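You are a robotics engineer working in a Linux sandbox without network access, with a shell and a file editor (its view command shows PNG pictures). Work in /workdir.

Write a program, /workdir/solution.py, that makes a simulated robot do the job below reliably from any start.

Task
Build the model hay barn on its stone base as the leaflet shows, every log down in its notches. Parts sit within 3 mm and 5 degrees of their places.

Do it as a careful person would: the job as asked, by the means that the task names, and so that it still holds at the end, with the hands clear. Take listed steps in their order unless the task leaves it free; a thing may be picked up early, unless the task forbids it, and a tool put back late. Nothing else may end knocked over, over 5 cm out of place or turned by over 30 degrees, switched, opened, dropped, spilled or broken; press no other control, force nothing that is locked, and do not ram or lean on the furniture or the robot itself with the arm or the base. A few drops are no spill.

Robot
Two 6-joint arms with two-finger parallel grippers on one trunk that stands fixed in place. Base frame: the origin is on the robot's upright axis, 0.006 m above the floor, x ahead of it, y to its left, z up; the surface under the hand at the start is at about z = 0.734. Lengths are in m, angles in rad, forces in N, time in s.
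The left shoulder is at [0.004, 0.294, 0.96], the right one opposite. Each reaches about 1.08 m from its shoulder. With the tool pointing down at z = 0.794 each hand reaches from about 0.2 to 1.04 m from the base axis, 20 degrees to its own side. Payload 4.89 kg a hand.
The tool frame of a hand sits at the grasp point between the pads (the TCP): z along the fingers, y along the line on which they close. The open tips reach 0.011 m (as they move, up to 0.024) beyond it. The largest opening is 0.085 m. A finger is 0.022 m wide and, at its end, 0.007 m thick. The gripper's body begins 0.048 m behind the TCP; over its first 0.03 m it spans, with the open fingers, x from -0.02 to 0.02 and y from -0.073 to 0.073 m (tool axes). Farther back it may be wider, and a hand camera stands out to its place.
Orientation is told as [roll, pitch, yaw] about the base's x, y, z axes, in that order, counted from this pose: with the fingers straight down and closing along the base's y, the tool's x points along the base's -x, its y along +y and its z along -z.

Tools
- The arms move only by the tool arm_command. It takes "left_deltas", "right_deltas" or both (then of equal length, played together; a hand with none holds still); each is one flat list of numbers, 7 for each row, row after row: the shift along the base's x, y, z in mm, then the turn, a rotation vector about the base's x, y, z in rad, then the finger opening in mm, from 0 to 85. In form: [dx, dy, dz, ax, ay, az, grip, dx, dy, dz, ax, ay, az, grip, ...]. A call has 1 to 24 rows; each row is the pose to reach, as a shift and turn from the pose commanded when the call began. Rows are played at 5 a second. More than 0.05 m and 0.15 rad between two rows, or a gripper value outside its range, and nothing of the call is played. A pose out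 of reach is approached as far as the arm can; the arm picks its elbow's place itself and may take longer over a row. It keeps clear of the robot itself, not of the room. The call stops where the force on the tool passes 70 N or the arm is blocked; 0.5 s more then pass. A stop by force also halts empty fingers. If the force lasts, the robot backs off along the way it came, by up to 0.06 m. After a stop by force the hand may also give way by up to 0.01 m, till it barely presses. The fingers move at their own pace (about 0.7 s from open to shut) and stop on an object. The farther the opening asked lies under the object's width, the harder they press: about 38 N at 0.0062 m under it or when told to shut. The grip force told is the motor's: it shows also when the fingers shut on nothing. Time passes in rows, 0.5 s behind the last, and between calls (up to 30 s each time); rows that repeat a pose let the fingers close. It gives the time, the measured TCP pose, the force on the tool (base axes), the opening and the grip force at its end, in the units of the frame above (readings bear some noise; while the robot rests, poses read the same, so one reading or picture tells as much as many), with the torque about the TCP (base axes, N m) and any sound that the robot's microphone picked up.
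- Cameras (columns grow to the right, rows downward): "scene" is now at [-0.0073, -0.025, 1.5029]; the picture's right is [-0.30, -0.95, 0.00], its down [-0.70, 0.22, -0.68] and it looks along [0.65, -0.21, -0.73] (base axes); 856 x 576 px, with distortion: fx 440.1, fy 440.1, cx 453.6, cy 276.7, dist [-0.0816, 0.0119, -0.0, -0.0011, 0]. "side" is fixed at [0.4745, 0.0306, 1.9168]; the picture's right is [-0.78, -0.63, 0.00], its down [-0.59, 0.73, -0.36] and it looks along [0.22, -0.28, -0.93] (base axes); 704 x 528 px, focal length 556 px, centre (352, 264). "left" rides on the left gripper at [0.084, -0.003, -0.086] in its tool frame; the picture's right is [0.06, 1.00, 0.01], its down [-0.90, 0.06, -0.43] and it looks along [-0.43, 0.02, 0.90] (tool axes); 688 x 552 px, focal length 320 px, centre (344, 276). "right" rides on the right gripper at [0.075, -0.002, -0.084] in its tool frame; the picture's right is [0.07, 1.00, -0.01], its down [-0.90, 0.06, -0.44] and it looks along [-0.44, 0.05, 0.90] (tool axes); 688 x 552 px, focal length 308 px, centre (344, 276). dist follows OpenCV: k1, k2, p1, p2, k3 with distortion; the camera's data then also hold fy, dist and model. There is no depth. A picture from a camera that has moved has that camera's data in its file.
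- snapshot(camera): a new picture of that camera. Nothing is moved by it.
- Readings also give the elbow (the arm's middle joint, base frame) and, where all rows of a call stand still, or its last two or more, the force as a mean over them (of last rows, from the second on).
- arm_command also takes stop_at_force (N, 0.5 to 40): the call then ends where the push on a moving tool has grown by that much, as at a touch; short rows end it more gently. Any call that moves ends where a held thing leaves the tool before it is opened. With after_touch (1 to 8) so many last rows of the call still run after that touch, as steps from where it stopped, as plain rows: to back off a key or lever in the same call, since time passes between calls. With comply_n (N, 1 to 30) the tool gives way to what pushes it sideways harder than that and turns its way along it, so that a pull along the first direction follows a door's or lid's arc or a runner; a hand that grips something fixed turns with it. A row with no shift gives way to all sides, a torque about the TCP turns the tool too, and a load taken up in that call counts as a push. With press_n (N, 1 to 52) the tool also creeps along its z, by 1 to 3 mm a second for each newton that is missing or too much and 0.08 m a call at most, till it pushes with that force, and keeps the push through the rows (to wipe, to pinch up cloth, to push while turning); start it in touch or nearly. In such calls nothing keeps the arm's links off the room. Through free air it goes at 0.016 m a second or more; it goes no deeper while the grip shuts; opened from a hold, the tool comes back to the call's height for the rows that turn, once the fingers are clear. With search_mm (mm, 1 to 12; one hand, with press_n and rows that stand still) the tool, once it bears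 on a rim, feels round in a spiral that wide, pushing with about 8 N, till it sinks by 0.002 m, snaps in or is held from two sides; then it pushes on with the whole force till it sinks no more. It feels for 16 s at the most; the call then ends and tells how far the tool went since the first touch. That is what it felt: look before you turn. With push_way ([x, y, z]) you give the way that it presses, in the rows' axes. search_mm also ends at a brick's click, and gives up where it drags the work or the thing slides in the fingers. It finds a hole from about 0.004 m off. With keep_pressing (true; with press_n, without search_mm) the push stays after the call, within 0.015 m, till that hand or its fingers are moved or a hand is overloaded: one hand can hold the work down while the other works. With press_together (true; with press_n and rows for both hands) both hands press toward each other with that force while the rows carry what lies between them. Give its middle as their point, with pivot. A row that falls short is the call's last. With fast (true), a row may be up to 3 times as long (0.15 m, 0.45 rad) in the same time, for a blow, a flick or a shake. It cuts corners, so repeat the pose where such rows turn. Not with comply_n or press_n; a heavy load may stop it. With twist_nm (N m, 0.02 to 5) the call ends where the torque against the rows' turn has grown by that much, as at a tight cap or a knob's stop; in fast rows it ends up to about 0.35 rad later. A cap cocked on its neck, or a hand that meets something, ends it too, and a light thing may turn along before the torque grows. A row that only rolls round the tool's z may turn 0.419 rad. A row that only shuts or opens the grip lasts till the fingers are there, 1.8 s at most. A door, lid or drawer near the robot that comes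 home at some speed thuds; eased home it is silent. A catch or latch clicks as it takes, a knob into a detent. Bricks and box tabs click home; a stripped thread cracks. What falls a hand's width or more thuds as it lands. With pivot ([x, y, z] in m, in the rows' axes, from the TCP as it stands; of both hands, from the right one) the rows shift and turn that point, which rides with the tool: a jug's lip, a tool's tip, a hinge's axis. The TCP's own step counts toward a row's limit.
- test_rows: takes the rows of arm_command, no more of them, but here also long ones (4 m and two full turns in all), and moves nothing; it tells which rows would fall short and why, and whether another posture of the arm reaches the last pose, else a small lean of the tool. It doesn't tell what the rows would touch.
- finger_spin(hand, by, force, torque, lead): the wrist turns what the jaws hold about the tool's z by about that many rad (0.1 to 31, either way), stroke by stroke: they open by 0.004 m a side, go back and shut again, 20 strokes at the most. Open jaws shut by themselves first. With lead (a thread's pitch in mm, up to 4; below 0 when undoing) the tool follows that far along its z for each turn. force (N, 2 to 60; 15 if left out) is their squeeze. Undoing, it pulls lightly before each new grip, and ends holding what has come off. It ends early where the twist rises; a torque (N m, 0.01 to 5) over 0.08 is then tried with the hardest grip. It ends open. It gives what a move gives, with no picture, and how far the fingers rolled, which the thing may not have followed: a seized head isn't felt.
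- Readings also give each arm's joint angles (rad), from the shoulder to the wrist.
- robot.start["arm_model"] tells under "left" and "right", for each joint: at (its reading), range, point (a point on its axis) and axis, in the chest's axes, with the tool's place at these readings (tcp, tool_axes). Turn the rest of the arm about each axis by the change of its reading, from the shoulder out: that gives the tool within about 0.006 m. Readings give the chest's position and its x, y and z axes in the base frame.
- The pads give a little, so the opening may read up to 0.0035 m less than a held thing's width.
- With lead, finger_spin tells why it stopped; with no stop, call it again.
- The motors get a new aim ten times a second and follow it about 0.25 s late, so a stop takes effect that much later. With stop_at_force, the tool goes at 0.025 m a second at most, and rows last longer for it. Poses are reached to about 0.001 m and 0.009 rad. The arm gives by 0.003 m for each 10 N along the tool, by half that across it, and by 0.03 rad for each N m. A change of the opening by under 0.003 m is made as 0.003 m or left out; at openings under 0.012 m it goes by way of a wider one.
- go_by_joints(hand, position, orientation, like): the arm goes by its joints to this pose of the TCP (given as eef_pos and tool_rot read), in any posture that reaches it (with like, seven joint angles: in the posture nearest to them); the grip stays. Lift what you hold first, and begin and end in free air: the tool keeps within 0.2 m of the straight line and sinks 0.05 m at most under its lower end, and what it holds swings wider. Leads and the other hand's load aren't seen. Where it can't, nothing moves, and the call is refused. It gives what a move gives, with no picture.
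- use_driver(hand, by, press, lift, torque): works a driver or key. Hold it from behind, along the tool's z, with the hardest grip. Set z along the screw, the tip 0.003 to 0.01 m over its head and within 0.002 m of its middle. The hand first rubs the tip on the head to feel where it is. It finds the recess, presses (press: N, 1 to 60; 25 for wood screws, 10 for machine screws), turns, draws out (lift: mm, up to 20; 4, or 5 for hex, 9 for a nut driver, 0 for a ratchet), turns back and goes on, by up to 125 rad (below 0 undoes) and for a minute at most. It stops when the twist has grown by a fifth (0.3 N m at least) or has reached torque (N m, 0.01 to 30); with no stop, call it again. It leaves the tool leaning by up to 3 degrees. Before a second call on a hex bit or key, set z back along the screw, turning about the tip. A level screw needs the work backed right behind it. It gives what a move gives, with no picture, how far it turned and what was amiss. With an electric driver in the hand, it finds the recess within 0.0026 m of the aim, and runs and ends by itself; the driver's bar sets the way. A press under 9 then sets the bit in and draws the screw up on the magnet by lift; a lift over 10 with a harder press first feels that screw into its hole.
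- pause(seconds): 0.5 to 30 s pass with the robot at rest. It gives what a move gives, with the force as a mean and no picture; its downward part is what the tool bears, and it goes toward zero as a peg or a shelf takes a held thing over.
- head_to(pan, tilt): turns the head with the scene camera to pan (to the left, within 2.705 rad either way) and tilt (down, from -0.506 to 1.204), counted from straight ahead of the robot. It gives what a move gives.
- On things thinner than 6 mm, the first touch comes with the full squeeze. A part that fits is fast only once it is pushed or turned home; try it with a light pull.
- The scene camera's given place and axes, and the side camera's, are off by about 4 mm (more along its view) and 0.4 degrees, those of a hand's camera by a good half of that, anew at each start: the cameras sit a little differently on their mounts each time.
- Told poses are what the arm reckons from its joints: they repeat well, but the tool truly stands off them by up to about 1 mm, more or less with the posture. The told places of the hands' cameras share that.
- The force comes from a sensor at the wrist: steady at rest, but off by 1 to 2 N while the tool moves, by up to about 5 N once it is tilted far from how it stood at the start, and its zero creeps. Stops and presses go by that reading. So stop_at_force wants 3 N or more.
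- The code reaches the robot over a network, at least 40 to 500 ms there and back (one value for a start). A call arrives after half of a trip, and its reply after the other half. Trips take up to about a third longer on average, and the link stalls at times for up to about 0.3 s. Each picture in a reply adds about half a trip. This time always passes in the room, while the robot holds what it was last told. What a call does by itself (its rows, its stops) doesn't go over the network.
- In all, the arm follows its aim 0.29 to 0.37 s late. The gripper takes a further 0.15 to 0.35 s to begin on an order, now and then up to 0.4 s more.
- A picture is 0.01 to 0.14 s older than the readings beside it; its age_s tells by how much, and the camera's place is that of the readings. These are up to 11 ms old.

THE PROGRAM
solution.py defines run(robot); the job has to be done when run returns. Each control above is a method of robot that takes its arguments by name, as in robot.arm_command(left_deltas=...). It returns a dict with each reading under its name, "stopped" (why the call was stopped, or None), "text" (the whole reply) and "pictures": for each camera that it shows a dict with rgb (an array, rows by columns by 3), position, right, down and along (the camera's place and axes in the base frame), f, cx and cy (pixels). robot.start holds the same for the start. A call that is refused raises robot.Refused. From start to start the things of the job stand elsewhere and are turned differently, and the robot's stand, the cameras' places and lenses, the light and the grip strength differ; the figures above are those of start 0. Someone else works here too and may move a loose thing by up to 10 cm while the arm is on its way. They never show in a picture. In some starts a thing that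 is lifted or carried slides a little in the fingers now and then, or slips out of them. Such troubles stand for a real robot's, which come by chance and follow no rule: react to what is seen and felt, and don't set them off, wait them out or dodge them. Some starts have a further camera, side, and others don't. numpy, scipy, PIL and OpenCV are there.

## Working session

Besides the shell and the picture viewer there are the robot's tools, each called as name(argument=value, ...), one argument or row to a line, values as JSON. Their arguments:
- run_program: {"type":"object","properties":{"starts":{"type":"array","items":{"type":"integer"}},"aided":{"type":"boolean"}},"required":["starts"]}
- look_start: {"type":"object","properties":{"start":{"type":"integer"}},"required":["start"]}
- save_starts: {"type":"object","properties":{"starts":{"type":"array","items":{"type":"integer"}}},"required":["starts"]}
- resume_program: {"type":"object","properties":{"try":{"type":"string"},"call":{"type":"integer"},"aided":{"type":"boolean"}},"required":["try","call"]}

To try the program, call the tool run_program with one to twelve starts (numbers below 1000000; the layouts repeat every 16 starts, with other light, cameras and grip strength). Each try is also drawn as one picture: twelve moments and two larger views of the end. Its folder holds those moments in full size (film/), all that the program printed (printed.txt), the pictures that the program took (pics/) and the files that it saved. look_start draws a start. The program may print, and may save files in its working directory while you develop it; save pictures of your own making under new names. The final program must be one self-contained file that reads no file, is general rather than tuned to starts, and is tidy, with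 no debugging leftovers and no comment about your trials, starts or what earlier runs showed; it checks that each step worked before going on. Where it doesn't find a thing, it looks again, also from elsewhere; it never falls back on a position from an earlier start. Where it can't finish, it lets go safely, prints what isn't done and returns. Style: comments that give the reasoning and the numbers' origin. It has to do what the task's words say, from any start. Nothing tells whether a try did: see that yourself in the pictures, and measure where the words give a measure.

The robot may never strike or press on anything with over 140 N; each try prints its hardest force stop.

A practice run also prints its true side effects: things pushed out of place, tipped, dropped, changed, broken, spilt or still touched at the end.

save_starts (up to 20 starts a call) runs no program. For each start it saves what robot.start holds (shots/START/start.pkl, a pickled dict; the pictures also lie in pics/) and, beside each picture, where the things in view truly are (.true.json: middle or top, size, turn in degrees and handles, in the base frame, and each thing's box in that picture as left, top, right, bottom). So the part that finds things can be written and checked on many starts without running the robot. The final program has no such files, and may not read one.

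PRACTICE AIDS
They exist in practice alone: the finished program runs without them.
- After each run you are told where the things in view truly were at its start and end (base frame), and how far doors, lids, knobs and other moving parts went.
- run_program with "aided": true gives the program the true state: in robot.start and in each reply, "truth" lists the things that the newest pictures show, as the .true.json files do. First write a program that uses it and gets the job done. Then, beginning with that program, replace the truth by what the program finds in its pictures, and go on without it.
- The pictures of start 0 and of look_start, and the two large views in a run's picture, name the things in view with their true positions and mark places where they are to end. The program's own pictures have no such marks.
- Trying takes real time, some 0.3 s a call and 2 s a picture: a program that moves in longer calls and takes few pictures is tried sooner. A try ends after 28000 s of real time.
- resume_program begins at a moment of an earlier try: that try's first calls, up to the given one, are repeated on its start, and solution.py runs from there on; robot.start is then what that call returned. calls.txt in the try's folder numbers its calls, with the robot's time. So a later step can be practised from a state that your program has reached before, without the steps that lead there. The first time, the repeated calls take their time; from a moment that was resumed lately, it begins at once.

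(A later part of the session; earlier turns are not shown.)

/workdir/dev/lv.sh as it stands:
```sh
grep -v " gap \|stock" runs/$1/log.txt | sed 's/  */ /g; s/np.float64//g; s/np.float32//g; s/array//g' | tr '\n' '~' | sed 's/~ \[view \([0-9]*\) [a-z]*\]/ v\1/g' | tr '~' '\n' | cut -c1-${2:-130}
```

```bash
cd /workdir && cat src/30_arm.py; sh dev/lv.sh 027_start418 150 | tail -90
```

```text
# --------------------------------------------------------------------------
# One arm: its reach, its moves and its camera
# --------------------------------------------------------------------------

# Link lengths as robot.start["arm_model"] tells them.
WRIST_OFFSET, WRIST_LINK, HAND_LENGTH = 134.0, 100.0, 242.0
MAX_STRETCH = 806.0   # shoulder to forearm's end; 817 would be the singular, straight elbow
MAX_ROLL = 2.85       # the last joint ends at 3.05


class Arm:
    def __init__(self, robot, side):
        self.robot, self.side = robot, side
        self.sign = 1 if side == "left" else -1
        start = robot.start
        self.shoulder = 1000 * np.add(start["chest position"], start["arm_model"][side]["point"][0])
        # Where the tool truly is, from its told place: a shift in the base's axes, and one in its own.
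        self.offset, self.runout = np.zeros(3), np.zeros(3)
        self.read(start)
        self.aim, self.opening = self.tool, min(self.width, 85.0)
        self.mount = self.told_mount = inv(self.tool) @ camera_pose(self.snapshot())
        self.colours = None
        # Here the hand is out of the other's way and leaves the head a view of the table.
        self.rest = self.tool_pose((400, 380 if side == "left" else -560, 1080))
        self.load = None   # (shape, its pose in the tool frame)

    def read(self, reply):
        told = pose(np.asarray(reply[self.side + "_eef_pos"]) * 1000)
        turn = Rotation.from_euler("xyz", reply[self.side + "_tool_rot"])
        told[:3, :3] = turn.as_matrix() @ np.diag([-1.0, 1.0, -1.0])
        self.tool = self.corrected(told)
        self.width = 1000 * reply[self.side + "_grip_width"]
        self.force = np.asarray(reply.get(self.side + "_mean force", reply[self.side + "_contact_force"]))

    def corrected(self, told):
        return pose(self.offset) @ told @ pose(self.runout)

    def carried(self):
        """The load, if any, in a list of (shape, pose in the base frame)."""
        return [(self.load[0], self.tool @ self.load[1])] if self.load else []

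    def wrist(self, place, pointing):
        """For a TCP place and tool axis: the forearm's end, the corner of the
        wrist, and the direction from that corner to the tool's axis."""
        centre = place - HAND_LENGTH * pointing
        dx, dy, _ = centre - self.shoulder
        heading = np.arctan2(dy, dx) + self.sign * np.arcsin(min(WRIST_OFFSET / np.hypot(dx, dy), 1))
        left = np.array([-np.sin(heading), np.cos(heading), 0])
        outward = unit(np.cross(pointing, left))
        corner = centre - WRIST_LINK * outward
        return corner + self.sign * WRIST_OFFSET * left, corner, outward

    def strain(self, T):
        """How far a tool pose stretches the arm, and the last joint's angle
        there, which is 0 with the camera on the shoulder's side."""
        forearm, _, outward = self.wrist(T[:3, 3], T[:3, 2])
        return norm(forearm - self.shoulder), np.arctan2(outward @ T[:3, 1], -outward @ T[:3, 0])

    def reaches(self, T, spare=0.0):
        stretch, roll = self.strain(T)
        return stretch < MAX_STRETCH - spare and abs(roll) < MAX_ROLL

    def tool_pose(self, place, pointing=-Z, roll=0.0):
        T = pose(place)
        x = -self.wrist(T[:3, 3], pointing)[2]
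        T[:3, :3] = np.column_stack([x, np.cross(pointing, x), pointing])
        return T @ turned(Z, roll)

    def drawn_in(self, T):
        """T, or a pose nearer to the shoulder if T is out of reach."""
        inward = unit((self.shoulder - T[:3, 3]) * (1, 1, 0))
        while self.strain(T)[0] > MAX_STRETCH:
            T = self.tool_pose(T[:3, 3] + 5 * inward, T[:3, 2], self.strain(T)[1])
        return T

    def viewpoint(self, point, height, back):
        """A tool pose `height` over a point and `back` toward the shoulder, which has
        the point in the part of the picture that the fingers leave free."""
        T = self.tool_pose(point + Z * height + back * unit((self.shoulder - point) * (1, 1, 0)))
        for _ in range(8):
            T = self.drawn_in(T)
            # That part lies round a ray that leans from the tool's z a little toward the fingers.
            ray = unit(point - (T @ self.mount)[:3, 3])
            T = self.tool_pose(T[:3, 3], unit(T[:3, 2] + 0.5 * (ray - unit(T[:3, 2] - 0.27 * T[:3, 0]))))
        return self.drawn_in(T)

    def line(self, A, B, step=40.0):
        """Tool poses from A to B.  The last joint's angle is blended as such,
        so that the hand turns the way round which that joint can go."""
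        roll_a, roll_b = self.strain(A)[1], self.strain(B)[1]
        n = max(1, int(np.ceil(norm(B[:3, 3] - A[:3, 3]) / step)))
        while True:
            poses = []
            for t in np.arange(1, n + 1) / n:
                mix = (1 - t) * A + t * B
                poses.append(self.tool_pose(mix[:3, 3], unit(mix[:3, 2]), (1 - t) * roll_a + t * roll_b))
            turn = max(norm(turn_between(a, b)) for a, b in zip([A] + poses, poses))
            if turn < 0.14:   # a row may turn by 0.15
                return poses
            n = int(n * turn / 0.14) + 1

    def play(self, poses, opening=None, **options):
        """Go through the poses, one to a row.  Returns whether the arm got to the end."""
        self.opening = self.opening if opening is None else opening
        for first in range(0, len(poses), 24):
            chunk = poses[first:first + 24]
            rows = [[*apply(T - self.aim, -self.runout), *turn_between(self.aim, T), self.opening] for T in chunk]
            reply = self.robot.arm_command(**{self.side + "_deltas": np.ravel(rows).tolist()}, **options)
            self.reply = reply
            self.read(reply)
            self.aim = chunk[-1]
            if reply["stopped"]:
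                self.aim = min(chunk, key=lambda T: norm(T - self.tool))
                self.settle()
                return False
        return True

    def settle(self):
        """Rows count from the pose last commanded, which the robot changes by itself at a stop
        or in a press.  With no load on the arm, that pose lies this near to the measured one."""
        shift = (self.aim - self.tool)[:3, 3].clip(-0.6, 0.6)
        self.aim = pose(turn=turn_between(self.tool, self.aim).clip(-0.005, 0.005)) @ self.tool
        self.aim[:3, 3] = self.tool[:3, 3] + shift

    def follow(self, poses, opening=None, **options):
        """Like play, for a move that ends in free air; the repeated row lets the arm, which lags, come to rest."""
        arrived = self.play([*poses, poses[-1]], opening, **options)
        LOG_("      gap", desc(inv(self.aim) @ self.tool)) if arrived else 0
        self.settle()
        return arrived and norm(self.tool - poses[-1]) < 12

    def move(self, T, step=40.0, opening=None, **options):
        return self.follow(self.line(self.aim, T, step), opening, **options)

    def grip(self, opening):
        self.play([self.aim] * 3, opening)

    def snapshot(self):
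        return self.robot.snapshot(camera=self.side)["pictures"][self.side]

    def look(self, table):
        picture = self.snapshot()
        self.tool = self.corrected(camera_pose(picture) @ inv(self.told_mount))
        where = dict(picture=picture, camera=self.tool @ self.mount, tool=self.tool, opening=self.width)
        self.colours = self.colours or View(**where).colours(table.cells)
        return View(colours=self.colours, **where)

    def calibrate_on_fingers(self):
        """The camera sits some mm off its told place.  The open fingers are a target
        whose place is known exactly: where they seem to be gives that error."""
        picture = self.snapshot()
        view, pads = View(picture, self.told_mount), [(pad_edges(self.width), SAME)]
        seen = best_of(view, pads, SAME, grid((8, 1), (8, 1), (8, 1)))
        seen, support = fit([view], pads, seen, (3, 3, 3, 0.003, 0.003, 0.003), reach=(3, 2, 2))
        if support > 0.8:
            self.mount = inv(seen) @ self.told_mount
        return support > 0.8

    def calibrate_on_base(self, matches, base):
        """The fingers are too near to tell a turn of the camera from a shift.  Pictures of the base
        from two heights, with the hand rolled between them, agree only if that is right too.
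        Returns the base's pose as this arm then sees it, and how far the hand is off its roll axis."""
        def error(x):
            return pose((*x[6:8], 0), (*x[8:], 0))

        def misses(x):
            T, back = nudged(base, x), inv(error(x))
            return np.concatenate([m.misses(m.view.tool @ back @ inv(m.view.tool) @ T) for m in matches])

        x, spread = np.zeros(10), (3, 3, 3, 1e-5, 1e-5, 0.01, 0.5, 0.5, 0.005, 0.005)
        for cutoff in (30, 4, 1.6):
            x = solve(misses, np.concatenate([m.weight for m in matches]), spread, cutoff, x)
        LOG_("calibrated", self.side, len(matches), x[:3], x[6:8], (x[8:] / DEG * 10), np.median(abs(misses(x))).round(2))
        self.mount = pose(turn=(*x[8:], 0)) @ self.mount
        return nudged(base, x), error(x)[:3, 3]

    def correct(self, offset, runout):
        self.offset, self.runout = offset, runout
        self.aim, self.tool = self.corrected(self.aim), self.corrected(self.tool)
 pick False True [-0.4 -0.6 1.6 0.1 0.2 0.3] [0.95]
 gripped 648.1 22.0 [ 0.6 -1.1 0. ] v99
 held [-0.6 0.1 0.3 0.5 0.1 0.2] 0.92 22.0
 call 321 652.4 0.0 0.0318 stopped in row 7 (left hand): the held thing left the tool; the commanded pose is now the measured one
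drop at [ 776. 43.4 845.7 -179.7 -0.2 88.6] barn [-111.2 -214.1 108.2 -179.7 -0.2 -89.4]
!! a gable slipped out v100 v101 v102 v103 v104
 stray 4377 0.66 [('gable', ([789.9, 108.2, 737.4, 0.1, -0.1, -90.7]), 0.96)]
studied [775.8 44. 827.6] 4 14 []
gable left (0, 0, 0, 0) [790. 108.] seat 662.3 v105
 pick False True [-0.2 0.5 0. -0.1 -0.2 -0. ] [0.97]
 gripped 677.1 22.0 [ 0.2 -1.3 0.3] v106
 held [-0.3 -0.1 0.5 -0.1 -0.3 0.1] 0.98 22.0 v107
 held [-0. -0. -0.1 -0.1 0.1 0. ] 0.96 22.0
 base [ 0.2 -0.1 0. 0.2] 0.9 True lean [0.9 0.4 0.1 0. ] 0.94
 down [-0.2 0.2 3.6 0.2 0.1 0. ] [ 0. -0.3 -0.1] v108
 held [ 0. 0. 0.1 0.1 -0. 0. ] 0.98 22.0
 push [ 0.2 0.6 0. -0.1 -0.3 -0.1] [-0.2 -0.2 6.1]
 shift [ 0.8 -0.2 -0. ] [-0.8 0.1 0.1] [-0.8 -1.3 8.7] v109
 base [ 0. -0.1 0. 0.1] 0.91 True lean [ 1.1 0.8 0.4 -0.2] 0.94
 done [-1.5 0.8 0.5 -0. 0.5 -0.2] 0.97 1.8
long log right (0, 0, 0, 0) [ 529. -611.] seat 636.9 v110
 pick False True [ 0.1 -0.5 -0.1 -0. -0. 0. ] [0.79, 0.69, 0.95, 0.82]
 gripped 711.1 0.0 [ 0.8 0.2 -0.4]
!! the fingers didn't get hold of the long log v111 v112 v113 v114 v115
 stray 3701 0.95 [('long log', ([ 588.8, -630.6, 735.3, 0.1, -0.9, -73.6]), 0.8)]
studied [ 529.9 -610.8 765.5] 3 15 []
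long log right (0, 0, 0, 0) [ 589. -631.] seat 724.0 v116
 pick False True [-0.8 -0.1 1.3 -0. 0. 0.2] [0.77, 0.63, 0.9, 0.82]
 gripped 738.2 22.0 [ 0.3 0.1 -0.2] v117
 held [ 0.3 0. 1.3 -0.4 0.9 -0. ] 0.91 22.0
FORCED 17
drop at [ 656.6 -166.8 911.8 179.5 0.9 178.1] barn [ 0.6 0.2 174.4 179.5 0.9 0. ]
!! a long log slipped out v118 v119 v120 v121 v122
 stray 8201 1.0 [('long log', ([ 656.7, -167.5, 860.1, -0.1, -0. , -2.6]), 0.93)]
studied [ 657.3 -166.6 896.5] 2 16 []
roof panel right (0, -14, 0, 0) [ 884. -221.] seat 755.5 v123
 pick False True [ 0.3 1.9 1.5 -0.1 0.1 0. ] [0.94]
 gripped 771.2 11.9 [ 0.2 0.2 -0. ] v124
 held [0.6 0. 0.6 0. 0.4 0.1] 0.95 11.9
FORCED 10
drop at [ 683.7 -230.5 918.9 162.3 -3.7 165.2] barn [-28.6 63. 181.4 162.3 -3.7 -12.9]
!! a roof panel slipped out v125 v126 v127 v128 v129
 stray 7949 0.47 None
studied [ 698.3 -227.2 896.4] 1 16 ['roof panel'] v130 v131 v132 v133 v134 v135 v136 v137 v138 v139 v140 v141
 stray 12613 0.48 [('roof panel', ([ 793.5, -233.2, 806.6, 7.8, 37.8, -6.5]), 0.87)]
studied [ 840.7 -228.1 737.5] 2 16 []
roof panel right (0, -14, -8, 0) [ 794. -233.] seat 830.2 v142
 pick True True [-0.3 0.3 -0.2 0.2 -0.2 0. ] [0.9]
 gripped 843.5 11.9 [ 1.2 1.8 -0.3] v143
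 held [ 0.3 0.1 0.9 0.1 -0.2 0. ] 0.89 11.9 v144
 held [ 0.2 0. 0.8 0.1 -0.4 -0. ] 0.87 11.9
 base [ 0.1 -0.3 -0. -0.1] 0.89 False lean [ 2.1 -1.1 -0.5 -0.1] 0.9
 down [ 0.3 0.3 1.5 0. -0.4 -0. ] [-1.1 0. 0.9]
 shift [-1.9 2.6 -0. ] [-0.3 -0.5 0.9] [-1.1 0.5 -0.8] v145
 base [-0. 0.1 0. -0.2] 0.92 True lean [ 2.6 -0.2 0.2 -0.2] 0.87
 done [-0.2 -0.6 -0.8 -0.1 -0.1 0. ] 0.88 1.0
roof panel left (0, -14, -16, 0) [990. 186.] seat 807.3 v146
 pick False True [-1.3 1.3 1.3 0. 0.3 0.1] [0.87]
 gripped 872.7 11.9 [ 0.8 -0.5 -0.4] v147
 held [-0.5 0.1 -0.2 0.1 0.2 0.2] 0.83 11.9
FORCED 15
drop at [ 686.2 -57.1 906.8 -159.8 15.7 -178. ] barn [ -25.3 -110.5 169.3 -159.8 15.7 4. ]
!! a roof panel slipped out v148 v149 v150 v151 v152
 stray 9319 0.43 [('roof panel', ([732. , -50. , 744.5, -13.7, 0.1, -1.1]), 0.74)]
studied [704.1 -66.7 882.9] 1 17 []
roof panel right (0, -28, -8, 0) [732. -50.] seat 895.9 v153
 pick True True [ 0.8 -1.1 1.1 -0.2 0.1 0. ] [0.94]
 gripped 909.9 11.9 [0.6 0. 0.4] v154
 held [-0.1 -0. -0.1 0.1 0. -0.1] 0.83 11.9
FORCED 5
drop at [ 629.5 -94.8 910.8 -157.6 7.5 -178.8] barn [ 30.2 -70.9 173.3 -157.6 7.5 3.2]
!! a roof panel slipped out v155 v156 v157 v158 v159
 stray 45178 0.69 None
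studied [ 659.4 -105. 888.1] 1 15 ['long log', 'roof panel'] v160 v161 v162 v163 v164 v165 v166 v167 v168 v169
 stray 23767 0.69 None
studied [ 825.8 -217.2 737.5] 0 15 ['long log', 'roof panel'] v170 v171 v172 v173 v174 v175 v176 v177 v178 v179 v180 v181
 stray 49323 0.7 None
studied [ 657.2 -166.7 737.5] 0 15 ['long log', 'roof panel'] v182 v183 v184 v185 v186 v187 v188 v189 v190 v191
 stray 23546 0.69 None
 stray 647 0.42 [('roof panel', ([ 999.3, -261.6, 765.3, 179.3, -0.4, -85.3]), 0.5)]
studied [ 826.2 -216.9 737.5] 1 15 ['long log', 'roof panel'] v192 v193 v194 v195 v196 v197 v198 v199 v200 v201 v202 v203
 stray 49058 0.69 None
studied [ 657.2 -166.7 737.5] 1 15 ['long log', 'roof panel'] v204 v205 v206 v207 v208 v209 v210 v211 v212 v213
 stray 22656 0.69 None
 stray 694 0.43 [('roof panel', ([1005.6, -305.3, 762.5, -178.5, 0.5, -84.7]), 0.53)]
studied [ 830.2 -216.9 737.5] 1 15 ['long log', 'roof panel'] v214 v215 v216 v217 v218 v219 v220 v221 v222 v223 v224 v225
 stray 49161 0.7 None
studied [ 657.2 -166.7 737.5] 1 15 ['long log', 'roof panel']
!! Not on the barn: 1 x long log, 2 x roof panel
cpu 179.244505805
```

```bash
cd /workdir && cat src/40_table.py
```

```text
# --------------------------------------------------------------------------
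# What lies where on the table
# --------------------------------------------------------------------------

TOLD_HEIGHT = 734.0   # good for a first look only: the true height is measured on the base
TABLE_SIZE = 850, 1190   # its depth and width, as measured in the head's pictures
LEAFLET_WIDTH = 430.0
CELL = 2.5            # the spacing of the grids that are laid over the table top
IN_PLACE = 2.2        # the task allows 3 mm; the rest is left for the error of measuring


def plane_grid(T, low, high):
    """Points in the x-y plane of pose T, as an array of shape rows x columns x 3."""
    x, y = np.meshgrid(*(np.arange(a, b, CELL) for a, b in zip(low, high)), indexing="ij")
    return apply(T, np.stack([x, y, 0 * x], -1))


def profile(points, angle, half_range):
    """How many points lie at each distance along a level direction, and these distances."""
    counts, bounds = np.histogram(points[:, :2] @ (np.cos(angle), np.sin(angle)),
                                  int(2 * half_range / CELL), (-half_range, half_range))
    return gaussian_filter1d(counts.astype(float), 1.0), bounds[:-1] + CELL / 2


def strongest_bar(points):
    """A level pose along the narrow strip that holds the most of these points."""
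    middle = points.mean(0)
    strips = []
    for angle in np.arange(0.5, 180, 2) * DEG:
        counts, offsets = profile(points - middle, angle + np.pi / 2, 300)
        contrast = gaussian_filter1d(counts, 2) - 0.6 * gaussian_filter1d(counts, 7)
        strips.append((contrast.max(), angle, offsets[contrast.argmax()]))
    _, angle, offset = max(strips)
    T = pose(middle, Z * angle) @ pose(Y * offset)
    local = apply(inv(T), points)
    along = np.sort(local[abs(local[:, 1]) < 8, 0])
    run = max(np.split(along, np.flatnonzero(np.diff(along) > 8) + 1), key=len)
    return T @ pose(X * (run[0] + run[-1]) / 2), (run[-1] - run[0]) / 2


def off_place(shape, T, place):
    """How far a part at T lies from where it would at `place`: the worst of its
    corners, along each of the place's axes, and whichever way round fits best."""
    corners = shape.middle + 0.7 * (shape.corners - shape.middle)   # drawn in to about the notches
    return min((abs(apply(inv(place) @ P, corners) - corners).max(0) for P in alike(shape, T)), key=norm)


def seat_error(shape, T, place):
    lengthwise, across, height = off_place(shape, T, place)
    return max(np.hypot(lengthwise, across), height)


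class Part:
    """A loose part; `grain` is the mm per pixel of the picture that placed it."""

    def __init__(self, shape, T, grain=0.0):
        self.shape, self.T, self.grain = shape, max(alike(shape, T), key=lambda P: P[2, 2]), grain

    @property
    def middle(self):
        return apply(self.T, self.shape.middle)

    def overlaps(self, other):
        spine = apply(self.T, self.shape.middle + np.outer(np.linspace(-1, 1, 15), X * self.shape.half_length))
        slack = 3 * max(self.grain, other.grain) + 3
        return (other.shape.distance(apply(inv(other.T), spine)) < slack).mean() > 0.4


class Table:
    """The table top, the leaflet, the barn as far as it is built, and the loose parts."""

    def __init__(self, picture):
        """A first idea of it all, from a picture of the head's camera."""
        ahead = plane_grid(pose(Z * TOLD_HEIGHT), (450, -500), (950, 300))
        self.head_colours, self.head_error = View(picture, camera_pose(picture)).colours(ahead), SAME
        self.find_top(self.head_view(picture), TOLD_HEIGHT)
        self.head_colours = self.head_view(picture).colours(self.cells)
        self.barn, self.built, self.loose = self.find_base(self.head_view(picture)), [(BASE, SAME)], []

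    def head_view(self, picture):
        return View(picture, self.head_error @ camera_pose(picture), self.head_colours)

    def align(self, picture):
        """Once a hand's camera has measured the base, that tells the
        table's height and how far the head's camera is off."""
        view = self.head_view(picture)
        seen = best_of(view, self.built, self.barn, grid((30, 2), (30, 2)))
        seen, _ = fit([view], self.built, seen, (3, 3, 0.1, 0.001, 0.001, 0.01))
        self.head_error = pose(self.barn[:3, 3] - seen[:3, 3])
        self.find_top(self.head_view(picture), self.barn[2, 3])

    @property
    def cells(self):
        return plane_grid(self.top, self.low, self.high)

    @property
    def height(self):
        return self.top[2, 3]

    def on_top(self, points, inset):
        local = apply(inv(self.top), points)[..., :2]
        return ((local > self.low + inset) & (local < self.high - inset)).all(-1)

    def find_top(self, view, height):
        """The top's edges are where the count of blue cells jumps, which it
        does most sharply when counting square to them."""
        cells = plane_grid(pose(Z * height), (200, -1200), (1600, 1000))
        pixels = view.project(cells)
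        blue = cells[view.shows(pixels) & (abs(sample(view.warmth, pixels)) < 0.12)]

        def edges(angle, size):
            counts, distances = profile(blue, angle, 1800)
            jumps = gaussian_filter1d(counts, 2, order=1)
            spans = range(int((size - 30) / CELL), int((size + 30) / CELL))
            return max((pairs.max(), *distances[pairs.argmax() + np.array([0, span])])
                       for span in spans for pairs in [jumps[:-span] - jumps[span:]])

        outlines = {angle: np.array([edges(angle, TABLE_SIZE[0]), edges(angle + np.pi / 2, TABLE_SIZE[1])])
                    for angle in np.arange(-30, 30, 0.5) * DEG}
        angle = max(outlines, key=lambda a: outlines[a][:, 0].sum())
        self.top, (_, self.low, self.high) = pose(Z * height, Z * angle), outlines[angle].T
        self.find_leaflet(view)

    def best_match(self, image, pattern, reach, angles):
        """Where on the top, and at which of these angles to it, a pattern fits an image
        of the cells best.  The pattern is a function of x and y, out to `reach`."""
        found = []
        for angle in angles:
            x, y, _ = plane_grid(turned(Z, -angle), (-reach, -reach), (reach + 1, reach + 1)).transpose(2, 0, 1)
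            score = cv2.filter2D(image, -1, pattern(x, y), borderType=cv2.BORDER_CONSTANT)
            found.append((score.max(), angle, score.argmax()))
        _, angle, cell = max(found)
        T = self.top @ turned(Z, angle)
        T[:3, 3] = self.cells.reshape(-1, 3)[cell]
        return T

    def find_leaflet(self, view):
        """The leaflet is the wide grey patch at the back, with blue before and beside
        its foot.  With the wall behind it, it is kept as an obstacle."""
        def framed(x, y):
            inside = (x > 0) & (abs(y) < LEAFLET_WIDTH / 2)
            return (x < 100) * (3 * inside - 2.0 * ((x > -10) & (abs(y) < LEAFLET_WIDTH / 2 + 15)))

        grey = sample(view.warmth, view.project(self.cells)).clip(0.15, 0.33) - 0.15
        # Only the strip round its foot counts: what stands higher shows farther back, and fanned out.
        grey[:len(grey) * 2 // 3] = grey[len(grey) * 7 // 8:] = 0
        foot = self.best_match(grey, framed, 250, np.arange(-8, 9) * DEG)
        # It leans back by over 15 degrees; counting on 12 leaves some room.
        card = prism(1, np.array([-0.51, 0.51]) * LEAFLET_WIDTH, [(0, 0), (64, 300), (200, 300), (200, 0)])
        wall = block((self.high[0], self.high[0] + 100), (self.low[1], self.high[1]), (0, 600))
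        self.backdrop = Shape("leaflet and wall", [Convex(apply(inv(self.top) @ foot, card.corners)), wall], 10.0)

    def find_base(self, view):
        """Roughly where the base lies: its two sills are light grey bars on a dark plate."""
        def sills(x, y):
            return ((abs(x) < 95) & (abs(abs(y) - SIDE_WALL) < LOG / 2)) - 0.3 * ((abs(x) < 120) & (abs(y) < 85))

        cells = self.cells + Z * (SILL_TOP - 3)
        pixels = view.project(cells)
        light = np.log(sample(view.light, pixels) + 10)
        bars = cv2.morphologyEx(light, cv2.MORPH_TOPHAT, np.ones((17, 17), np.uint8)).clip(0, 0.5)
        bars *= (abs(sample(view.warmth, pixels) - 0.38) < 0.18) & self.against_top(view, cells)
        return self.best_match(bars, sills, 150, np.arange(0, 180, 3) * DEG)

    def against_top(self, view, points):
        """Which points are seen against the table top, not the leaflet or the wooden walls."""
        rays = points - view.eye
        back = inv(self.top)
        hidden = self.backdrop.hides(apply(back, view.eye), apply(back, points.reshape(-1, 3)))
        return (self.on_top(view.eye + rays * (self.height - view.eye[2]) / rays[..., 2:], 12)
                & ~hidden.reshape(points.shape[:-1]))

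    def standing(self):
        """The barn's pieces as (shape, pose in the base frame)."""
        return [(shape, self.barn @ inner) for shape, inner in self.built]

    def lying(self, but=None):
        return [(part.shape, part.T) for part in self.loose if part is not but]

    def next_step(self):
        """The shape that the leaflet asks for next and its free seats, or None when the barn is built."""
        for shape, seats in STEPS:
            free = [seat for seat in seats if not any(seat is taken for _, taken in self.built)]
            if free:
                return shape, free
        return None

    def bearers(self):
        """The slice of `built` that the next part goes on: the course below, or the gables and the ridge log."""
        shape = self.next_step()[0]
        end = len(self.built) - (self.built[-1][0] is shape)
        return slice(max(end - (3 if shape is PANEL else 2), 0), end)

    def least_support(self):
        """The share of the barn's edges that a picture must bear out.  The higher the walls, the more lie in shade."""
        return max(0.7 - 0.02 * len(self.built), 0.54)

    def counts(self):
        return Counter(shape for shape, _ in self.built + self.lying())

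    def missing(self):
        return KIT - self.counts()

    def is_askew(self, part):
        """Whether a part doesn't simply stand on the table the right way up."""
        return part.T[2, 2] < np.cos(6 * DEG) or part.T[2, 3] > self.height + 4

    def all_in_sight(self, view, shape, T):
        """With a piece of it hidden, a long log could pass for a short one."""
        spine = apply(T, shape.middle + np.outer(np.linspace(-1.12, 1.12, 15), X * shape.half_length))
        hidden = any(s.hides(apply(inv(P), view.eye), apply(inv(P), spine)).any() for s, P in self.standing())
        return view.shows(view.project(spine)).all() and not hidden

    def observe(self, view):
        """Bring the list of loose parts up to date with a picture.  Returns
        the places where it shows wood that is no part standing on the table."""
        open_view = view.clear & ~grown(view.paint(self.standing()) > 0, 2)

        def gone(part):
            slack = int(3 * max(part.grain / view.grain(part.middle), 1)) + 1
            seen = open_view & (view.paint([(part.shape, part.T)]) > 0)
            bare = seen & ~grown((view.warmth > 0.25) | ~open_view, slack)
            return view.shows(view.project(part.middle)) and bare.sum() > max(0.15 * seen.sum(), 30)

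        self.loose = [part for part in self.loose if not gone(part)]
        # What was only seen coarsely, and shows better in this picture, is found anew.
        coarse = [part for part in self.loose if part.grain > max(view.grain(part.middle), 1.3)
                  and self.all_in_sight(view, part.shape, part.T)]
        self.loose = [part for part in self.loose if part not in coarse]
        open_view &= ~grown(view.paint(self.lying()) > 0, 1)
        puzzling = self.find_parts(view, open_view, 0.56, 0.5)
        if GABLE in self.missing():
            # Gables may be hardly warmer than the leaflet or a panel's board.  Then their edges must tell.
            open_view &= ~grown(view.paint([(self.backdrop, self.top)]) > 0, 4)
            puzzling += self.find_parts(view, open_view, 0.36, 0.72)
        self.loose += [old for old in coarse if not any(old.overlaps(part) for part in self.loose)]
        return [place for place in puzzling if clearance(place[None], self.standing() + self.lying())[0] > LOG]

    def find_parts(self, view, open_view, least_warmth, least_support):
        """Add the parts that explain the warm bars in `open_view`, and strike
        them out there.  Returns the places of the bars that are left."""
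        cells = self.cells + Z * 14   # about the height at which a log is widest
        pixels, puzzling = view.project(cells), []
        wood = view.shows(pixels) & (sample(view.warmth * open_view, pixels) > least_warmth)
        wood[wood] = self.against_top(view, cells[wood])
        while (patch := largest_patch(wood)).sum() * CELL ** 2 > 700:
            seed, half_length = strongest_bar(cells[patch])
            wood &= (abs(apply(inv(seed), cells))[..., :2] > (half_length + 3, LOG / 2)).any(2)
            if half_length < SHORT.half_length / 2:
                continue
            seed[2, 3] = self.height
            shape, T, support = identify(view, seed, open_view, self.standing() + self.lying())
            if support > least_support and self.on_top(T[:3, 3], 10):
                open_view &= view.paint([(shape, T)]) == 0
                wood &= sample(1.0 * grown(~open_view, 2), pixels) < 0.5
                part = Part(shape, T, view.grain(apply(T, shape.middle)))
                if self.all_in_sight(view, shape, T) and not any(part.overlaps(other) for other in self.loose):
                    self.loose.append(part)
                    continue
            puzzling.append(seed[:3, 3])
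        return puzzling

    def sort_out(self, views, place):
        """Like observe, but for parts that lie anyhow round `place`, from pictures taken side by side."""
        floor = plane_grid(pose((*place[:2], self.height)), (-230, -230), (230, 230))
        points, in_sight, wooden = wood_surface(views, floor)
        eye = views[0].eye

        def gone(shape, T):
            # Seen through: the rays that should end on it go on by more than the depth's noise.
            def hits(ends):
                return shape.hides(apply(inv(T), eye), apply(inv(T), ends[::3, ::3][in_sight[::3, ::3]])).sum()

            rays = unit(points - eye)
            return hits(points - 9 * rays * wooden[..., None]) > 0.3 * hits(points + 300 * rays) + 10

        self.loose = [part for part in self.loose if not gone(part.shape, part.T)]
        fallen = [i for i, piece in enumerate(self.standing()) if i and gone(*piece)]
        if fallen:
            self.loose += [Part(*piece) for i, piece in enumerate(self.standing())
                           if i > fallen[0] and i not in fallen]
            del self.built[fallen[0]:]
        stray = in_sight & wooden & self.against_top(views[0], points)
        while self.missing():
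            known = self.standing() + self.lying()
            stray[stray] = clearance(points[stray], known) > 7
            patch = largest_patch(stray & grown(~grown(~stray, 2), 4))
            if patch.sum() * (CELL / 2) ** 2 < 900:
                break
            warmth = np.median(sample(views[0].warmth, views[0].project(points))[patch])
            found = [entry for shape in self.missing() if abs(shape.solids[0].warmth - warmth) < 0.35
                     for entry in lay_into(views, shape, points[patch], known) if entry[0] > 0.45]
            LOG_("  stray", patch.sum(), round(warmth, 2), [(e[1].name, desc(e[2]), round(e[0], 2)) for e in [likeliest(views[0], found, known)]] if found else None)
            if found:
                self.loose.append(Part(*likeliest(views[0], found, known)[1:]))
            else:
                stray &= ~patch
        # What was hit may have been nudged.
        for part in self.loose:
            T, support = fit(views[1:], [(part.shape, SAME)], part.T, (3, 3, 1, 0.02, 0.01, 0.03),
                             self.standing() + self.lying(part), colour_reach=(6,))
            if support > 0.6:
                part.T = T
        # What lies in a seat whose turn it is needn't be laid again.
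        for part in sorted(self.loose, key=lambda part: part.T[2, 3] + 100 * (part.shape is PANEL)):
            shape, seats = self.next_step() or (None, [])
            for seat in seats:
                if part.shape is shape and seat_error(shape, part.T, self.barn @ seat) < IN_PLACE:
                    self.loose.remove(part)
                    self.built.append((shape, seat))


def clearance(points, things):
    """How far each point lies from the nearest of these (shape, pose) pairs."""
    return np.min([shape.distance(apply(inv(T), points)) for shape, T in things], axis=0)


def identify(view, seed, open_view, others):
    """Which part, standing about along `seed`, explains the picture best:
    its shape, its pose, and the support of its edges (0 if its colours are wrong)."""
    tried = []
    for shape in KIT:
        pieces = [(shape, SAME)]
        T = best_of(view, pieces, seed, grid((36, 3), (8, 2), FIXED, FIXED, FIXED, (3 * DEG, 1.5 * DEG)), others)
        T, support = fit([view], pieces, T, (8, 4, 0.7, 0.003, 0.003, 0.05), others, colour_reach=(8, 4))
        expected = view.paint([(shape, T)])
        inside = open_view & (expected > 0)
        seen, expected = view.warmth[inside], cv2.GaussianBlur(expected, (0, 0), 1.4)[inside]
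        if shape is GABLE and len(seen):
            expected *= np.clip(np.percentile(seen, 60) / PALE_WOOD, 0.6, 1)
        gain = np.sum(seen - abs(seen - expected) - 1.0 * (seen < 0.15))
        # Wood where a panel has its grey board is some other part.
        gain -= np.sum(seen > expected + 0.35)
        tried.append((gain * (0.5 + support), shape, T, support * (gain > 0.6 * expected.sum())))
    return max(tried, key=lambda found: found[0])[1:]


def lay_into(views, shape, points, others):
    """Lay a part into points on its surface.  Returns for each way up that is tried: a score
    from 0 to 1 for how well it fits these points and the pictures, its shape and its pose."""
    points = points[::len(points) // 300 + 1]
    bar = strongest_bar(points)[0]
    own = abs(apply(inv(bar), points)[:, 1]) < LOG
    girth = norm((shape.high - shape.middle)[1:]) + 4
    for _ in range(5):
        middle = points[own].mean(0)
        axis = np.linalg.svd(points[own] - middle, full_matrices=False)[2][0]
        off_axis = norm(np.cross(points - middle, axis), axis=1)
        own = off_axis <= max(girth, np.percentile(off_axis, 30))
    ends = np.percentile((points[own] - middle) @ axis, (1, 99))
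    # The points lie on the side that faces the camera, so the part's middle is behind them.
    frame = along(middle + axis * ends.mean() + 9 * unit(middle - views[0].eye), axis)
    unseen, tried = 6 + 2 * round(abs(shape.half_length - np.ptp(ends) / 2) / 2), []

    def gaps(T):
        return shape.distance(apply(inv(T), points) + shape.middle)

    for roll in range(0, 180 if shape in LOGS else 360, 30):
        # Things come to rest on a face far more often than on an edge.
        on_face = roll % 90 == 0
        free, T = 0.01 if on_face else 0.2, frame @ turned(X, roll * DEG)
        for cutoff in (12, 6):
            T = nudged(T, solve(lambda x: gaps(nudged(T, x)), 0.05 * own, (4, 8, 8, free, 0.1, 0.1), cutoff))
        spine = along(T[:3, 3], T[:3, 0])
        pieces = [(shape, inv(spine) @ T @ pose(-shape.middle))]
        moves = grid((unseen, 2), (4, 2), (4, 2), FIXED, FIXED, (8 * DEG * on_face, 2 * DEG))
        spine = best_of(views[0], pieces, spine, moves, others)
        spine, support = fit(views[1:], pieces, spine, (4, 4, 4, free, 0.05, 0.05), others, (6,), (4, 3, 2))
        T = spine @ pieces[0][1]
        on_surface = np.mean(abs(gaps(T @ pose(shape.middle))) < 5)
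        tried.append((support * min(on_surface + 0.25, 1) * (1 if on_face else 0.88), shape, T))
    return tried
```

```bash
cd /workdir && cat src/50_plan.py
```

```text
# --------------------------------------------------------------------------
# Planning: which hand takes which part how, and along which way
# --------------------------------------------------------------------------

HOVER = 60.0   # lifted by this much, a part or a fingertip passes over a gable on the table
OVER_SEAT = 25.0
LOOKOUT = 260.0   # from this height a hand's camera has a part and its surroundings in view


def hold_of(shape, face, offset):
    """How deep the fingertips may go (as y and z on the part) and how wide the part is between
    them.  They come from `face`, counted in quarter turns from the part's top, and end a few
    mm short of what the part may be lying on."""
    if shape is PANEL:
        return [((0, BOARD_TOP + 2.5), POLE_WIDTH), ((22 * face, BOARD_TOP / 2), BOARD_TOP),
                ((0, 4), PANEL_WIDTH)][abs(face)]
    height = gable_height(offset) if shape is GABLE else LOG
    return [((0, max(3.5, height - 28)), LOG), (((3.5 - LOG / 2) * face, height / 2), height),
            ((0, min(height - 6, 26)), LOG)][abs(face)]


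class Grasp:
    """A way to hold a part: `offset` along it, the tool pitched along it (the
    camera's side up if above 0), or rolled across it to reach farther."""

    def __init__(self, shape, face, offset, pitch, roll):
        tip, self.width = hold_of(shape, face, offset)
        self.face = face
        # 5 mm to spare on each side still lets a finger into the 20 mm between neighbours.
        self.opening = min(round(self.width * (1 + abs(roll) / 2) + 10), 85)
        self.cost = abs(offset) / 25 + abs(pitch) / (15 * DEG) + abs(roll) / (2.5 * DEG)
        # The pads bear 8 mm from their tips, and are 22 mm wide.
        pad = pose((offset, *tip), -X * face * np.pi / 2) @ pose(Z * (8 * np.cos(pitch) + 11 * abs(np.sin(pitch))))
        tool = turned(Y, np.pi + pitch) @ pose(Z * (8 - tip_reach(self.width)))
        # Rolled, the lower finger needs room.
        self.tool = pad @ pose(Z * (self.opening / 2 + 5) * abs(np.sin(roll)), X * roll) @ tool
        self.params = face, offset, round(pitch / DEG), round(roll / DEG)  # LOG_


@lru_cache(maxsize=None)
def grasps(shape, faces=(0,), rolls=(0,)):
    """The grasps of a part, the plainest first."""
    def offsets(face):
        # They keep off the notches and the panel's stones.  A gable that lies flat has only the two
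        # horns beside its top notch to bear on.  A panel is held with an end in the camera's view.
        if shape is GABLE and face % 2:
            return -12, 12
        if shape is PANEL:
            return -14, -28
        half = {SHORT: (9, 18, 60), LONG: (20, 40, 84), GABLE: (18, 36, 60)}[shape]
        return 0, *half, *np.negative(half)

    return sorted((Grasp(shape, face, offset, pitch * DEG, roll * DEG)
                   for face in faces for offset in offsets(face)
                   for pitch in range(-32, 49, 8) for roll in rolls), key=lambda grasp: grasp.cost)


def backed_off(T, distance):
    """A tool pose drawn back between the open fingers, as steeply upward as that allows."""
    return pose(distance * unit(Z - T[2, 1] * T[:3, 1])) @ T


def too_close(a, A, b, B, margin):
    if norm(apply(A, a.middle) - apply(B, b.middle)) > a.radius + b.radius + margin:
        return False
    relative = inv(B) @ A
    for one, other, T in ((a, b, relative), (b, a, inv(relative))):
        points = apply(T, one.points)
        points = points[((points > other.low - margin) & (points < other.high + margin)).all(1)]
        if len(points) and other.distance(points).min() < margin:
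            return True
    return False


class Move:
    """One carry: an arm takes `part`, seen as being at pose `start`, and lets it go at pose `end`
    on the barn's `seat`.  Without a seat it is set down on the table, the right way up."""

    def __init__(self, arm, grasp, part, start, end=None, seat=None):
        self.arm, self.grasp, self.part, self.start, self.end, self.seat = arm, grasp, part, start, end, seat

    def cost(self):
        strains = [self.arm.strain(T @ self.grasp.tool) for T in (self.start, self.end)]
        return (norm((self.end - self.start)[:3, 3]) / 250
                + sum(roll ** 2 / 8 + max(stretch - 780, 0) / 40 for stretch, roll in strains))


class Slide:
    """For a part that can't be gripped where it lies: the shut fingertips
    press on its top at pose `tool` and draw it over the table by `shift`."""

    def __init__(self, arm, part, tool, shift):
        self.arm, self.part, self.tool, self.shift = arm, part, tool, shift


class Planner:
    def __init__(self, table, arms):
        self.table, self.arms = table, arms
        self.failed = []   # tool poses at which a grasp didn't work
        self.taken = []    # (shape, pose) pairs for which there turned out to be no room

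    def other(self, arm):
        return self.arms[arm is self.arms[0]]

    def obstacles(self, but=None):
        table = self.table
        return [*table.standing()[::-1], (table.backdrop, table.top), *table.lying(but)]

    def is_clear(self, arm, T, opening, obstacles, margin, load=None):
        """Whether the hand at T, its load and the wrist keep off the table and the obstacles."""
        bodies = [(hand_shape(round(opening)), T)] + ([(load[0], T @ load[1])] if load else [])
        if any(apply(P, shape.corners)[:, 2].min() < self.table.height + margin for shape, P in bodies):
            return False
        forearm, corner, outward = arm.wrist(T[:3, 3], T[:3, 2])
        links = np.array([0.8 * forearm + 0.2 * arm.shoulder, forearm, (forearm + corner) / 2,
                          corner - 25 * outward, corner + 50 * outward])
        room = 60 + margin   # the wrist's housings are 100 to 120 mm thick
        return links[:, 2].min() > self.table.height + room and not any(
            shape.distance(apply(inv(P), links)).min() < room
            or any(too_close(*body, shape, P, margin) for body in bodies) for shape, P in obstacles)

    def can_stand(self, arm, T, opening, obstacles, approach=HOVER):
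        """Whether the hand can come down to T with its fingers open."""
        poses = [T, backed_off(T, approach / 3), backed_off(T, approach)]
        return (T[2, 2] < -0.5 and arm.reaches(T) and arm.reaches(poses[-1])
                and not any(norm((T - failed) * (40, 40, 40, 1)) < 6 for failed in self.failed)
                and all(self.is_clear(arm, P, opening, obstacles, 1.5) for P in poses))

    def is_covered(self, part):
        return any(too_close(part.shape, raised(part.T, lift), *other, -2.5)
                   for lift in (12, 28, 44, 60) for other in self.table.standing() + self.table.lying(part))

    def seatings(self, shape):
        """The ways (cost, arm, grasp, the part's pose, seat) to put such a part on the barn now."""
        wanted, seats = self.table.next_step()
        barn, obstacles, found = self.table.barn, self.obstacles(), []
        # A panel has 3.8 mm of room between the hooks and the ridge log, and comes down clear of both.
        # On the roof's far side it may be out of reach at its slope.  It is then held flatter
        # and let go with its upper edge on the gables; it tips the last bit by itself.
        edge = pose(-Y * PANEL_WIDTH / 2)
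        tilts = [(flatter / 4, pose(-1.4 * Y) @ edge @ turned(X, flatter * DEG) @ inv(edge))
                 for flatter in (0, 7, 14, 21)] if shape is PANEL else [(0, SAME)]
        ways = sorted(((grasp.cost + cost, grasp, tilt) for grasp in grasps(shape) for cost, tilt in tilts),
                      key=lambda way: way[0])
        for cost, grasp, tilt in ways if shape is wanted else ():
            # A much more awkward way is worse than setting the part down to take it anew.
            if found and cost > found[0][0] + 2.2:
                break
            found += [(cost, arm, grasp, T, seat) for arm in self.arms for seat in seats
                      for T in alike(shape, barn @ seat @ tilt)[:2]
                      if self.can_stand(arm, T @ grasp.tool, grasp.opening, obstacles, OVER_SEAT)]
        return found

    def next_move(self):
        """What to carry or slide next, or None if nothing can be done."""
        table = self.table
        shape = table.next_step()[0]
        free = [part for part in table.loose if not self.is_covered(part)]
        wanted = [part for part in table.loose if part.shape is shape]
        # What has fallen on or against the barn must go first.  If no wanted
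        # part can be taken, it may help to clear away one of its neighbours.
        on_barn = [part for part in free if table.is_askew(part)
                   and any(too_close(part.shape, part.T, *piece, 6) for piece in table.standing())]
        beside = [part for part in free if any(part is not other and too_close(
            part.shape, part.T, other.shape, other.T, 22) for other in wanted)]
        for parts in (on_barn, [part for part in wanted if part in free], beside):
            move = parts and (self.straight_to_seat([part for part in parts if part.shape is shape])
                              or self.to_table(parts, (0,)) or self.to_table(parts, (1, -1, 2))
                              or self.slide(parts))
            if move:
                return move
        return None

    def straight_to_seat(self, parts):
        if not parts:
            return None
        # These parts are no obstacle to their own seating.
        loose, self.table.loose = self.table.loose, [p for p in self.table.loose if [p] != parts]
        seatings, self.table.loose = self.seatings(parts[0].shape), loose
        moves = [(cost, Move(arm, grasp, part, start, end, seat)) for cost, arm, grasp, end, seat in seatings
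                 for part in parts for start in alike(part.shape, part.T)[:2]]
        return next((move for _, move in sorted(moves, key=lambda entry: entry[0] + entry[1].cost())
                     if self.can_take(move)), None)

    def can_take(self, move):
        return self.can_stand(move.arm, move.start @ move.grasp.tool, move.grasp.opening, self.obstacles(move.part))

    def to_table(self, parts, faces):
        """Any way to take one of these parts by one of these faces."""
        # A panel's pole is too low for a rolled hand to get a hold on it.
        moves = [Move(arm, grasp, part, start) for part in parts
                 for grasp in grasps(part.shape, faces, (0,) if part.shape is PANEL else (0, -10, 10, -18, 18))
                 for arm in sorted(self.arms, key=lambda arm: norm(arm.shoulder - part.middle))
                 for start in alike(part.shape, part.T)[:2]]
        for move in sorted(moves, key=lambda move: move.grasp.cost):
            load = move.part.shape, inv(move.grasp.tool)
            if self.can_take(move) and (not move.grasp.face or self.meeting(move.arm, load, move.grasp.opening)):
                return move
        return None

    def slide(self, parts):
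        """The shortest slide that brings one of these parts into the open and within easy reach."""
        table = self.table
        for distance, part in itertools.product(range(40, 420, 30), parts):
            shape, obstacles = part.shape, self.obstacles(part)
            for angle in np.arange(0, 360, 15) * DEG:
                shift = distance * (level(part.T) @ turned(Z, angle))[:3, 0]
                end = pose(shift) @ part.T
                # Pushed sideways at its top, a gable or a log falls over.
                if ((shape is PANEL or abs(np.sin(angle)) < 0.6)
                        and table.on_top(apply(end, shape.corners), 30).all()
                        and any(arm.reaches(arm.tool_pose(part.middle + shift + Z * HOVER), 20) for arm in self.arms)
                        and not any(too_close(shape, end, *other, 22) for other in obstacles)
                        and not any(too_close(shape, pose(shift * gone / distance) @ part.T, *other, min(gone / 8 - 5, 6))
                                    for gone in range(20, distance, 20) for other in obstacles)
                        and (found := self.pressing(part, shift))):
                    return found
        return None

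    def pressing(self, part, shift):
        """A slide of this part by this shift, with the tool as upright as it can be; or None."""
        obstacles, lengthwise = self.obstacles(part), unit(shift) @ part.T[:3, 0]
        # Drawn lengthwise, a part also follows a finger on its leading end.
        offsets = [0, 0.75 * part.shape.half_length * np.sign(lengthwise)][:2 if abs(lengthwise) > 0.8 else 1]
        for offset, lean, arm, roll in itertools.product(
                offsets, np.arange(0, 51, 10) * DEG, self.arms, (0, 2.8, -2.8, 1.4, -1.4)):
            # The tips creep ahead on the part as they draw it, so they begin a little behind.
            plumb = part.middle + offset * part.T[:3, 0] - 2.5 * unit(shift) + np.outer(np.arange(60, -20, -0.5), Z)
            top = plumb[(clearance(plumb, [(part.shape, part.T)]) < 0.3).argmax()]
            outward = unit((top - arm.shoulder) * (1, 1, 0))
            T = arm.tool_pose(top, np.sin(lean) * outward - np.cos(lean) * Z, roll)
            # It is the lowest edge of the tips that bears.
            T = T @ pose((*((11, 7) * (3 * T[2, :2] / max(np.sin(lean), 0.1)).clip(-1, 1)), -tip_reach(0)))
            if all(self.can_stand(arm, pose(t * shift) @ T, 0, obstacles) for t in (0, 1, 0.5, 0.25, 0.75)):
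                return Slide(arm, part, T, shift)
        return None

    def free_spot(self, arm, face):
        """A pose on the table for the part in this hand, with `face` up; if
        possible one from which it can be taken straight to its seat."""
        table, (shape, held), obstacles = self.table, arm.load, self.obstacles() + self.taken
        now = arm.aim @ held
        resting = turned(Z, np.arctan2(now[1, 0], now[0, 0])) @ turned(X, face * np.pi / 2)
        resting = raised(resting, -apply(resting, shape.corners)[:, 2].min())
        places = table.cells[::16, ::16].reshape(-1, 3)
        detour = norm(places - now[:3, 3], axis=1) + 0.5 * norm(places - table.barn[:3, 3], axis=1)
        takers = list(dict.fromkeys(way[1:3] for way in self.seatings(shape) if not face))[:2]
        for choosy in (bool(takers), False):
            for place, turn in itertools.product(places[np.argsort(detour)], sorted(range(-150, 181, 30), key=abs)):
                T = pose(place, Z * turn * DEG) @ resting
                if not (arm.reaches(T @ inv(held), 15) and table.on_top(apply(T, shape.corners), 45).all()):
                    continue
                handy = [(taker, P @ grasp.tool, grasp.opening) for taker, grasp in takers
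                         for P in alike(shape, T)[:2] if taker.reaches(P @ grasp.tool, 25)]
                if ((handy or not choosy) and not any(too_close(shape, T, *other, 25) for other in obstacles)
                        and self.can_stand(arm, raised(T, 2) @ inv(held), arm.width + 14, obstacles)
                        and (not choosy or any(self.can_stand(*way, obstacles) for way in handy))):
                    return T
        return None

    def meeting(self, giver, load, opening):
        """A part that lay on its side or back is turned up by passing it to the other hand, which
        takes it from its top.  Returns that hand's grasp, its tool pose on the part, and a pose for
        the part at which the two hands come from above left and above right; or None."""
        (shape, held), taker, obstacles = load, self.other(giver), self.obstacles()
        giving = inv(held)
        middle = np.mean([arm.shoulder for arm in self.arms], 0) + 500 * X
        cells = self.table.cells[::24, ::24].reshape(-1, 3)
        places = sorted((cell + Z * height for cell in cells[self.table.on_top(cells, 110)]
                         for height in (80, 130, 190) if norm((cell - middle)[:2]) < 280),
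                        key=lambda place: place[2] + 0.3 * norm((place - middle)[:2]))
        pairs = ((grasp, P @ grasp.tool) for grasp in grasps(shape) for P in alike(shape))
        fitting = ((grasp, taking) for grasp, taking in pairs if -0.7 < giving[:3, 2] @ taking[:3, 2] < 0.3
                   and not any(too_close(hand_shape(opening), giving @ pose(-Z * a),
                                         hand_shape(grasp.opening), taking @ pose(-Z * b), 6)
                               for a, b in ((0, 0), (0, 25), (25, 0))))
        for grasp, taking in itertools.islice(fitting, 4):
            up, left = -unit(giving[:3, 2] + taking[:3, 2]), giver.sign * unit(taking[:3, 2] - giving[:3, 2])
            between = pose(shape.middle)
            between[:3, :3] = np.column_stack([np.cross(left, up), left, up])
            for place, turn in itertools.product(places, (0, -25, 25)):
                T = pose(place, Z * turn * DEG) @ inv(between)
                if (giver.reaches(T @ giving, 40) and taker.reaches(T @ taking, 40)
                        and self.is_clear(giver, T @ giving, opening, obstacles, 20, load)
                        and self.is_clear(taker, T @ taking, grasp.opening, obstacles, 20)):
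                    return grasp, taking, T
        return None

    def lookout(self, point):
        """An arm, and a pose for it, well clear of everything, from which to look at a point.
        It is the nearer arm, unless one has a load: that one looks, from as low as will do."""
        arm = min(self.arms, key=lambda arm: (not arm.load, norm(arm.shoulder - point)))
        for back in range(20, 400, 20):
            T = arm.viewpoint(np.array([*point[:2], self.table.height]), 170 if arm.load else LOOKOUT, back)
            if self.is_clear(arm, T, 85, self.obstacles(), 30 if arm.load else 60, arm.load):
                break
        return arm, T

    def way(self, arm, goal, opening):
        """Tool poses to the goal, or None: a straight line, lifted or drawn toward the robot
        where something is in the way.  A load is carried low, so that it can't fall far."""
        other, step = self.other(arm), 30 if arm.load else 40
        obstacles = [*self.obstacles(), (hand_shape(round(other.width)), other.aim), *other.carried()]
        ends = arm.aim, goal
        if arm.load:
            ends = [raised(T, min(arm.aim[2, 3], goal[2, 3]) - T[2, 3]) for T in ends]
        line = [ends[0], *arm.line(*ends, step)[:-1], ends[1]]
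        detours = sorted(itertools.product((0, 30, 60, 110), range(0, 330, 15)), key=lambda d: 3 * d[0] + d[1])

        def aside(i, back, up):
            return arm.drawn_in(pose(Z * up - back * self.table.top[:3, 0]) @ line[i])

        @lru_cache(maxsize=None)
        def passes(i, back, up):
            # Near its two ends a way can't keep farther off than they are.
            margin = min(14, *(0.4 * norm((line[i] - end)[:2] * (70, 70, 70, 1)) for end in ends))
            return self.is_clear(arm, aside(i, back, up), max(opening, arm.width), obstacles, margin, arm.load)

        index, needed = np.arange(len(line)), np.zeros((len(line), 2))
        needed[[0, -1], 1] = (arm.aim - ends[0])[2, 3], (goal - ends[1])[2, 3]
        # The arm cuts corners, so a detour begins a step early and is ramped.
        # The ramp is checked in its turn, since it may lead up into the eaves.
        ramp = step * np.maximum(abs(index[:, None] - index) - 1, 0)[..., None]
        while blocked := [(i, least) for i, least in enumerate((needed - ramp).max(1)[1:-1], 1)
                          if not passes(i, *least)]:
            for i, least in blocked:
                detour = next((d for d in detours if (d >= least).all() and passes(i, *d)), None)
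                if detour is None:
                    return None
                needed[i] = detour
        corners = [arm.aim, *(aside(i, *d) for i, d in enumerate((needed - ramp).max(1))), goal]
        return [T for A, B in zip(corners, corners[1:]) if norm(A - B) > 0.01
                for T in arm.line(A, B, 1.2 * step)] + [goal]
```

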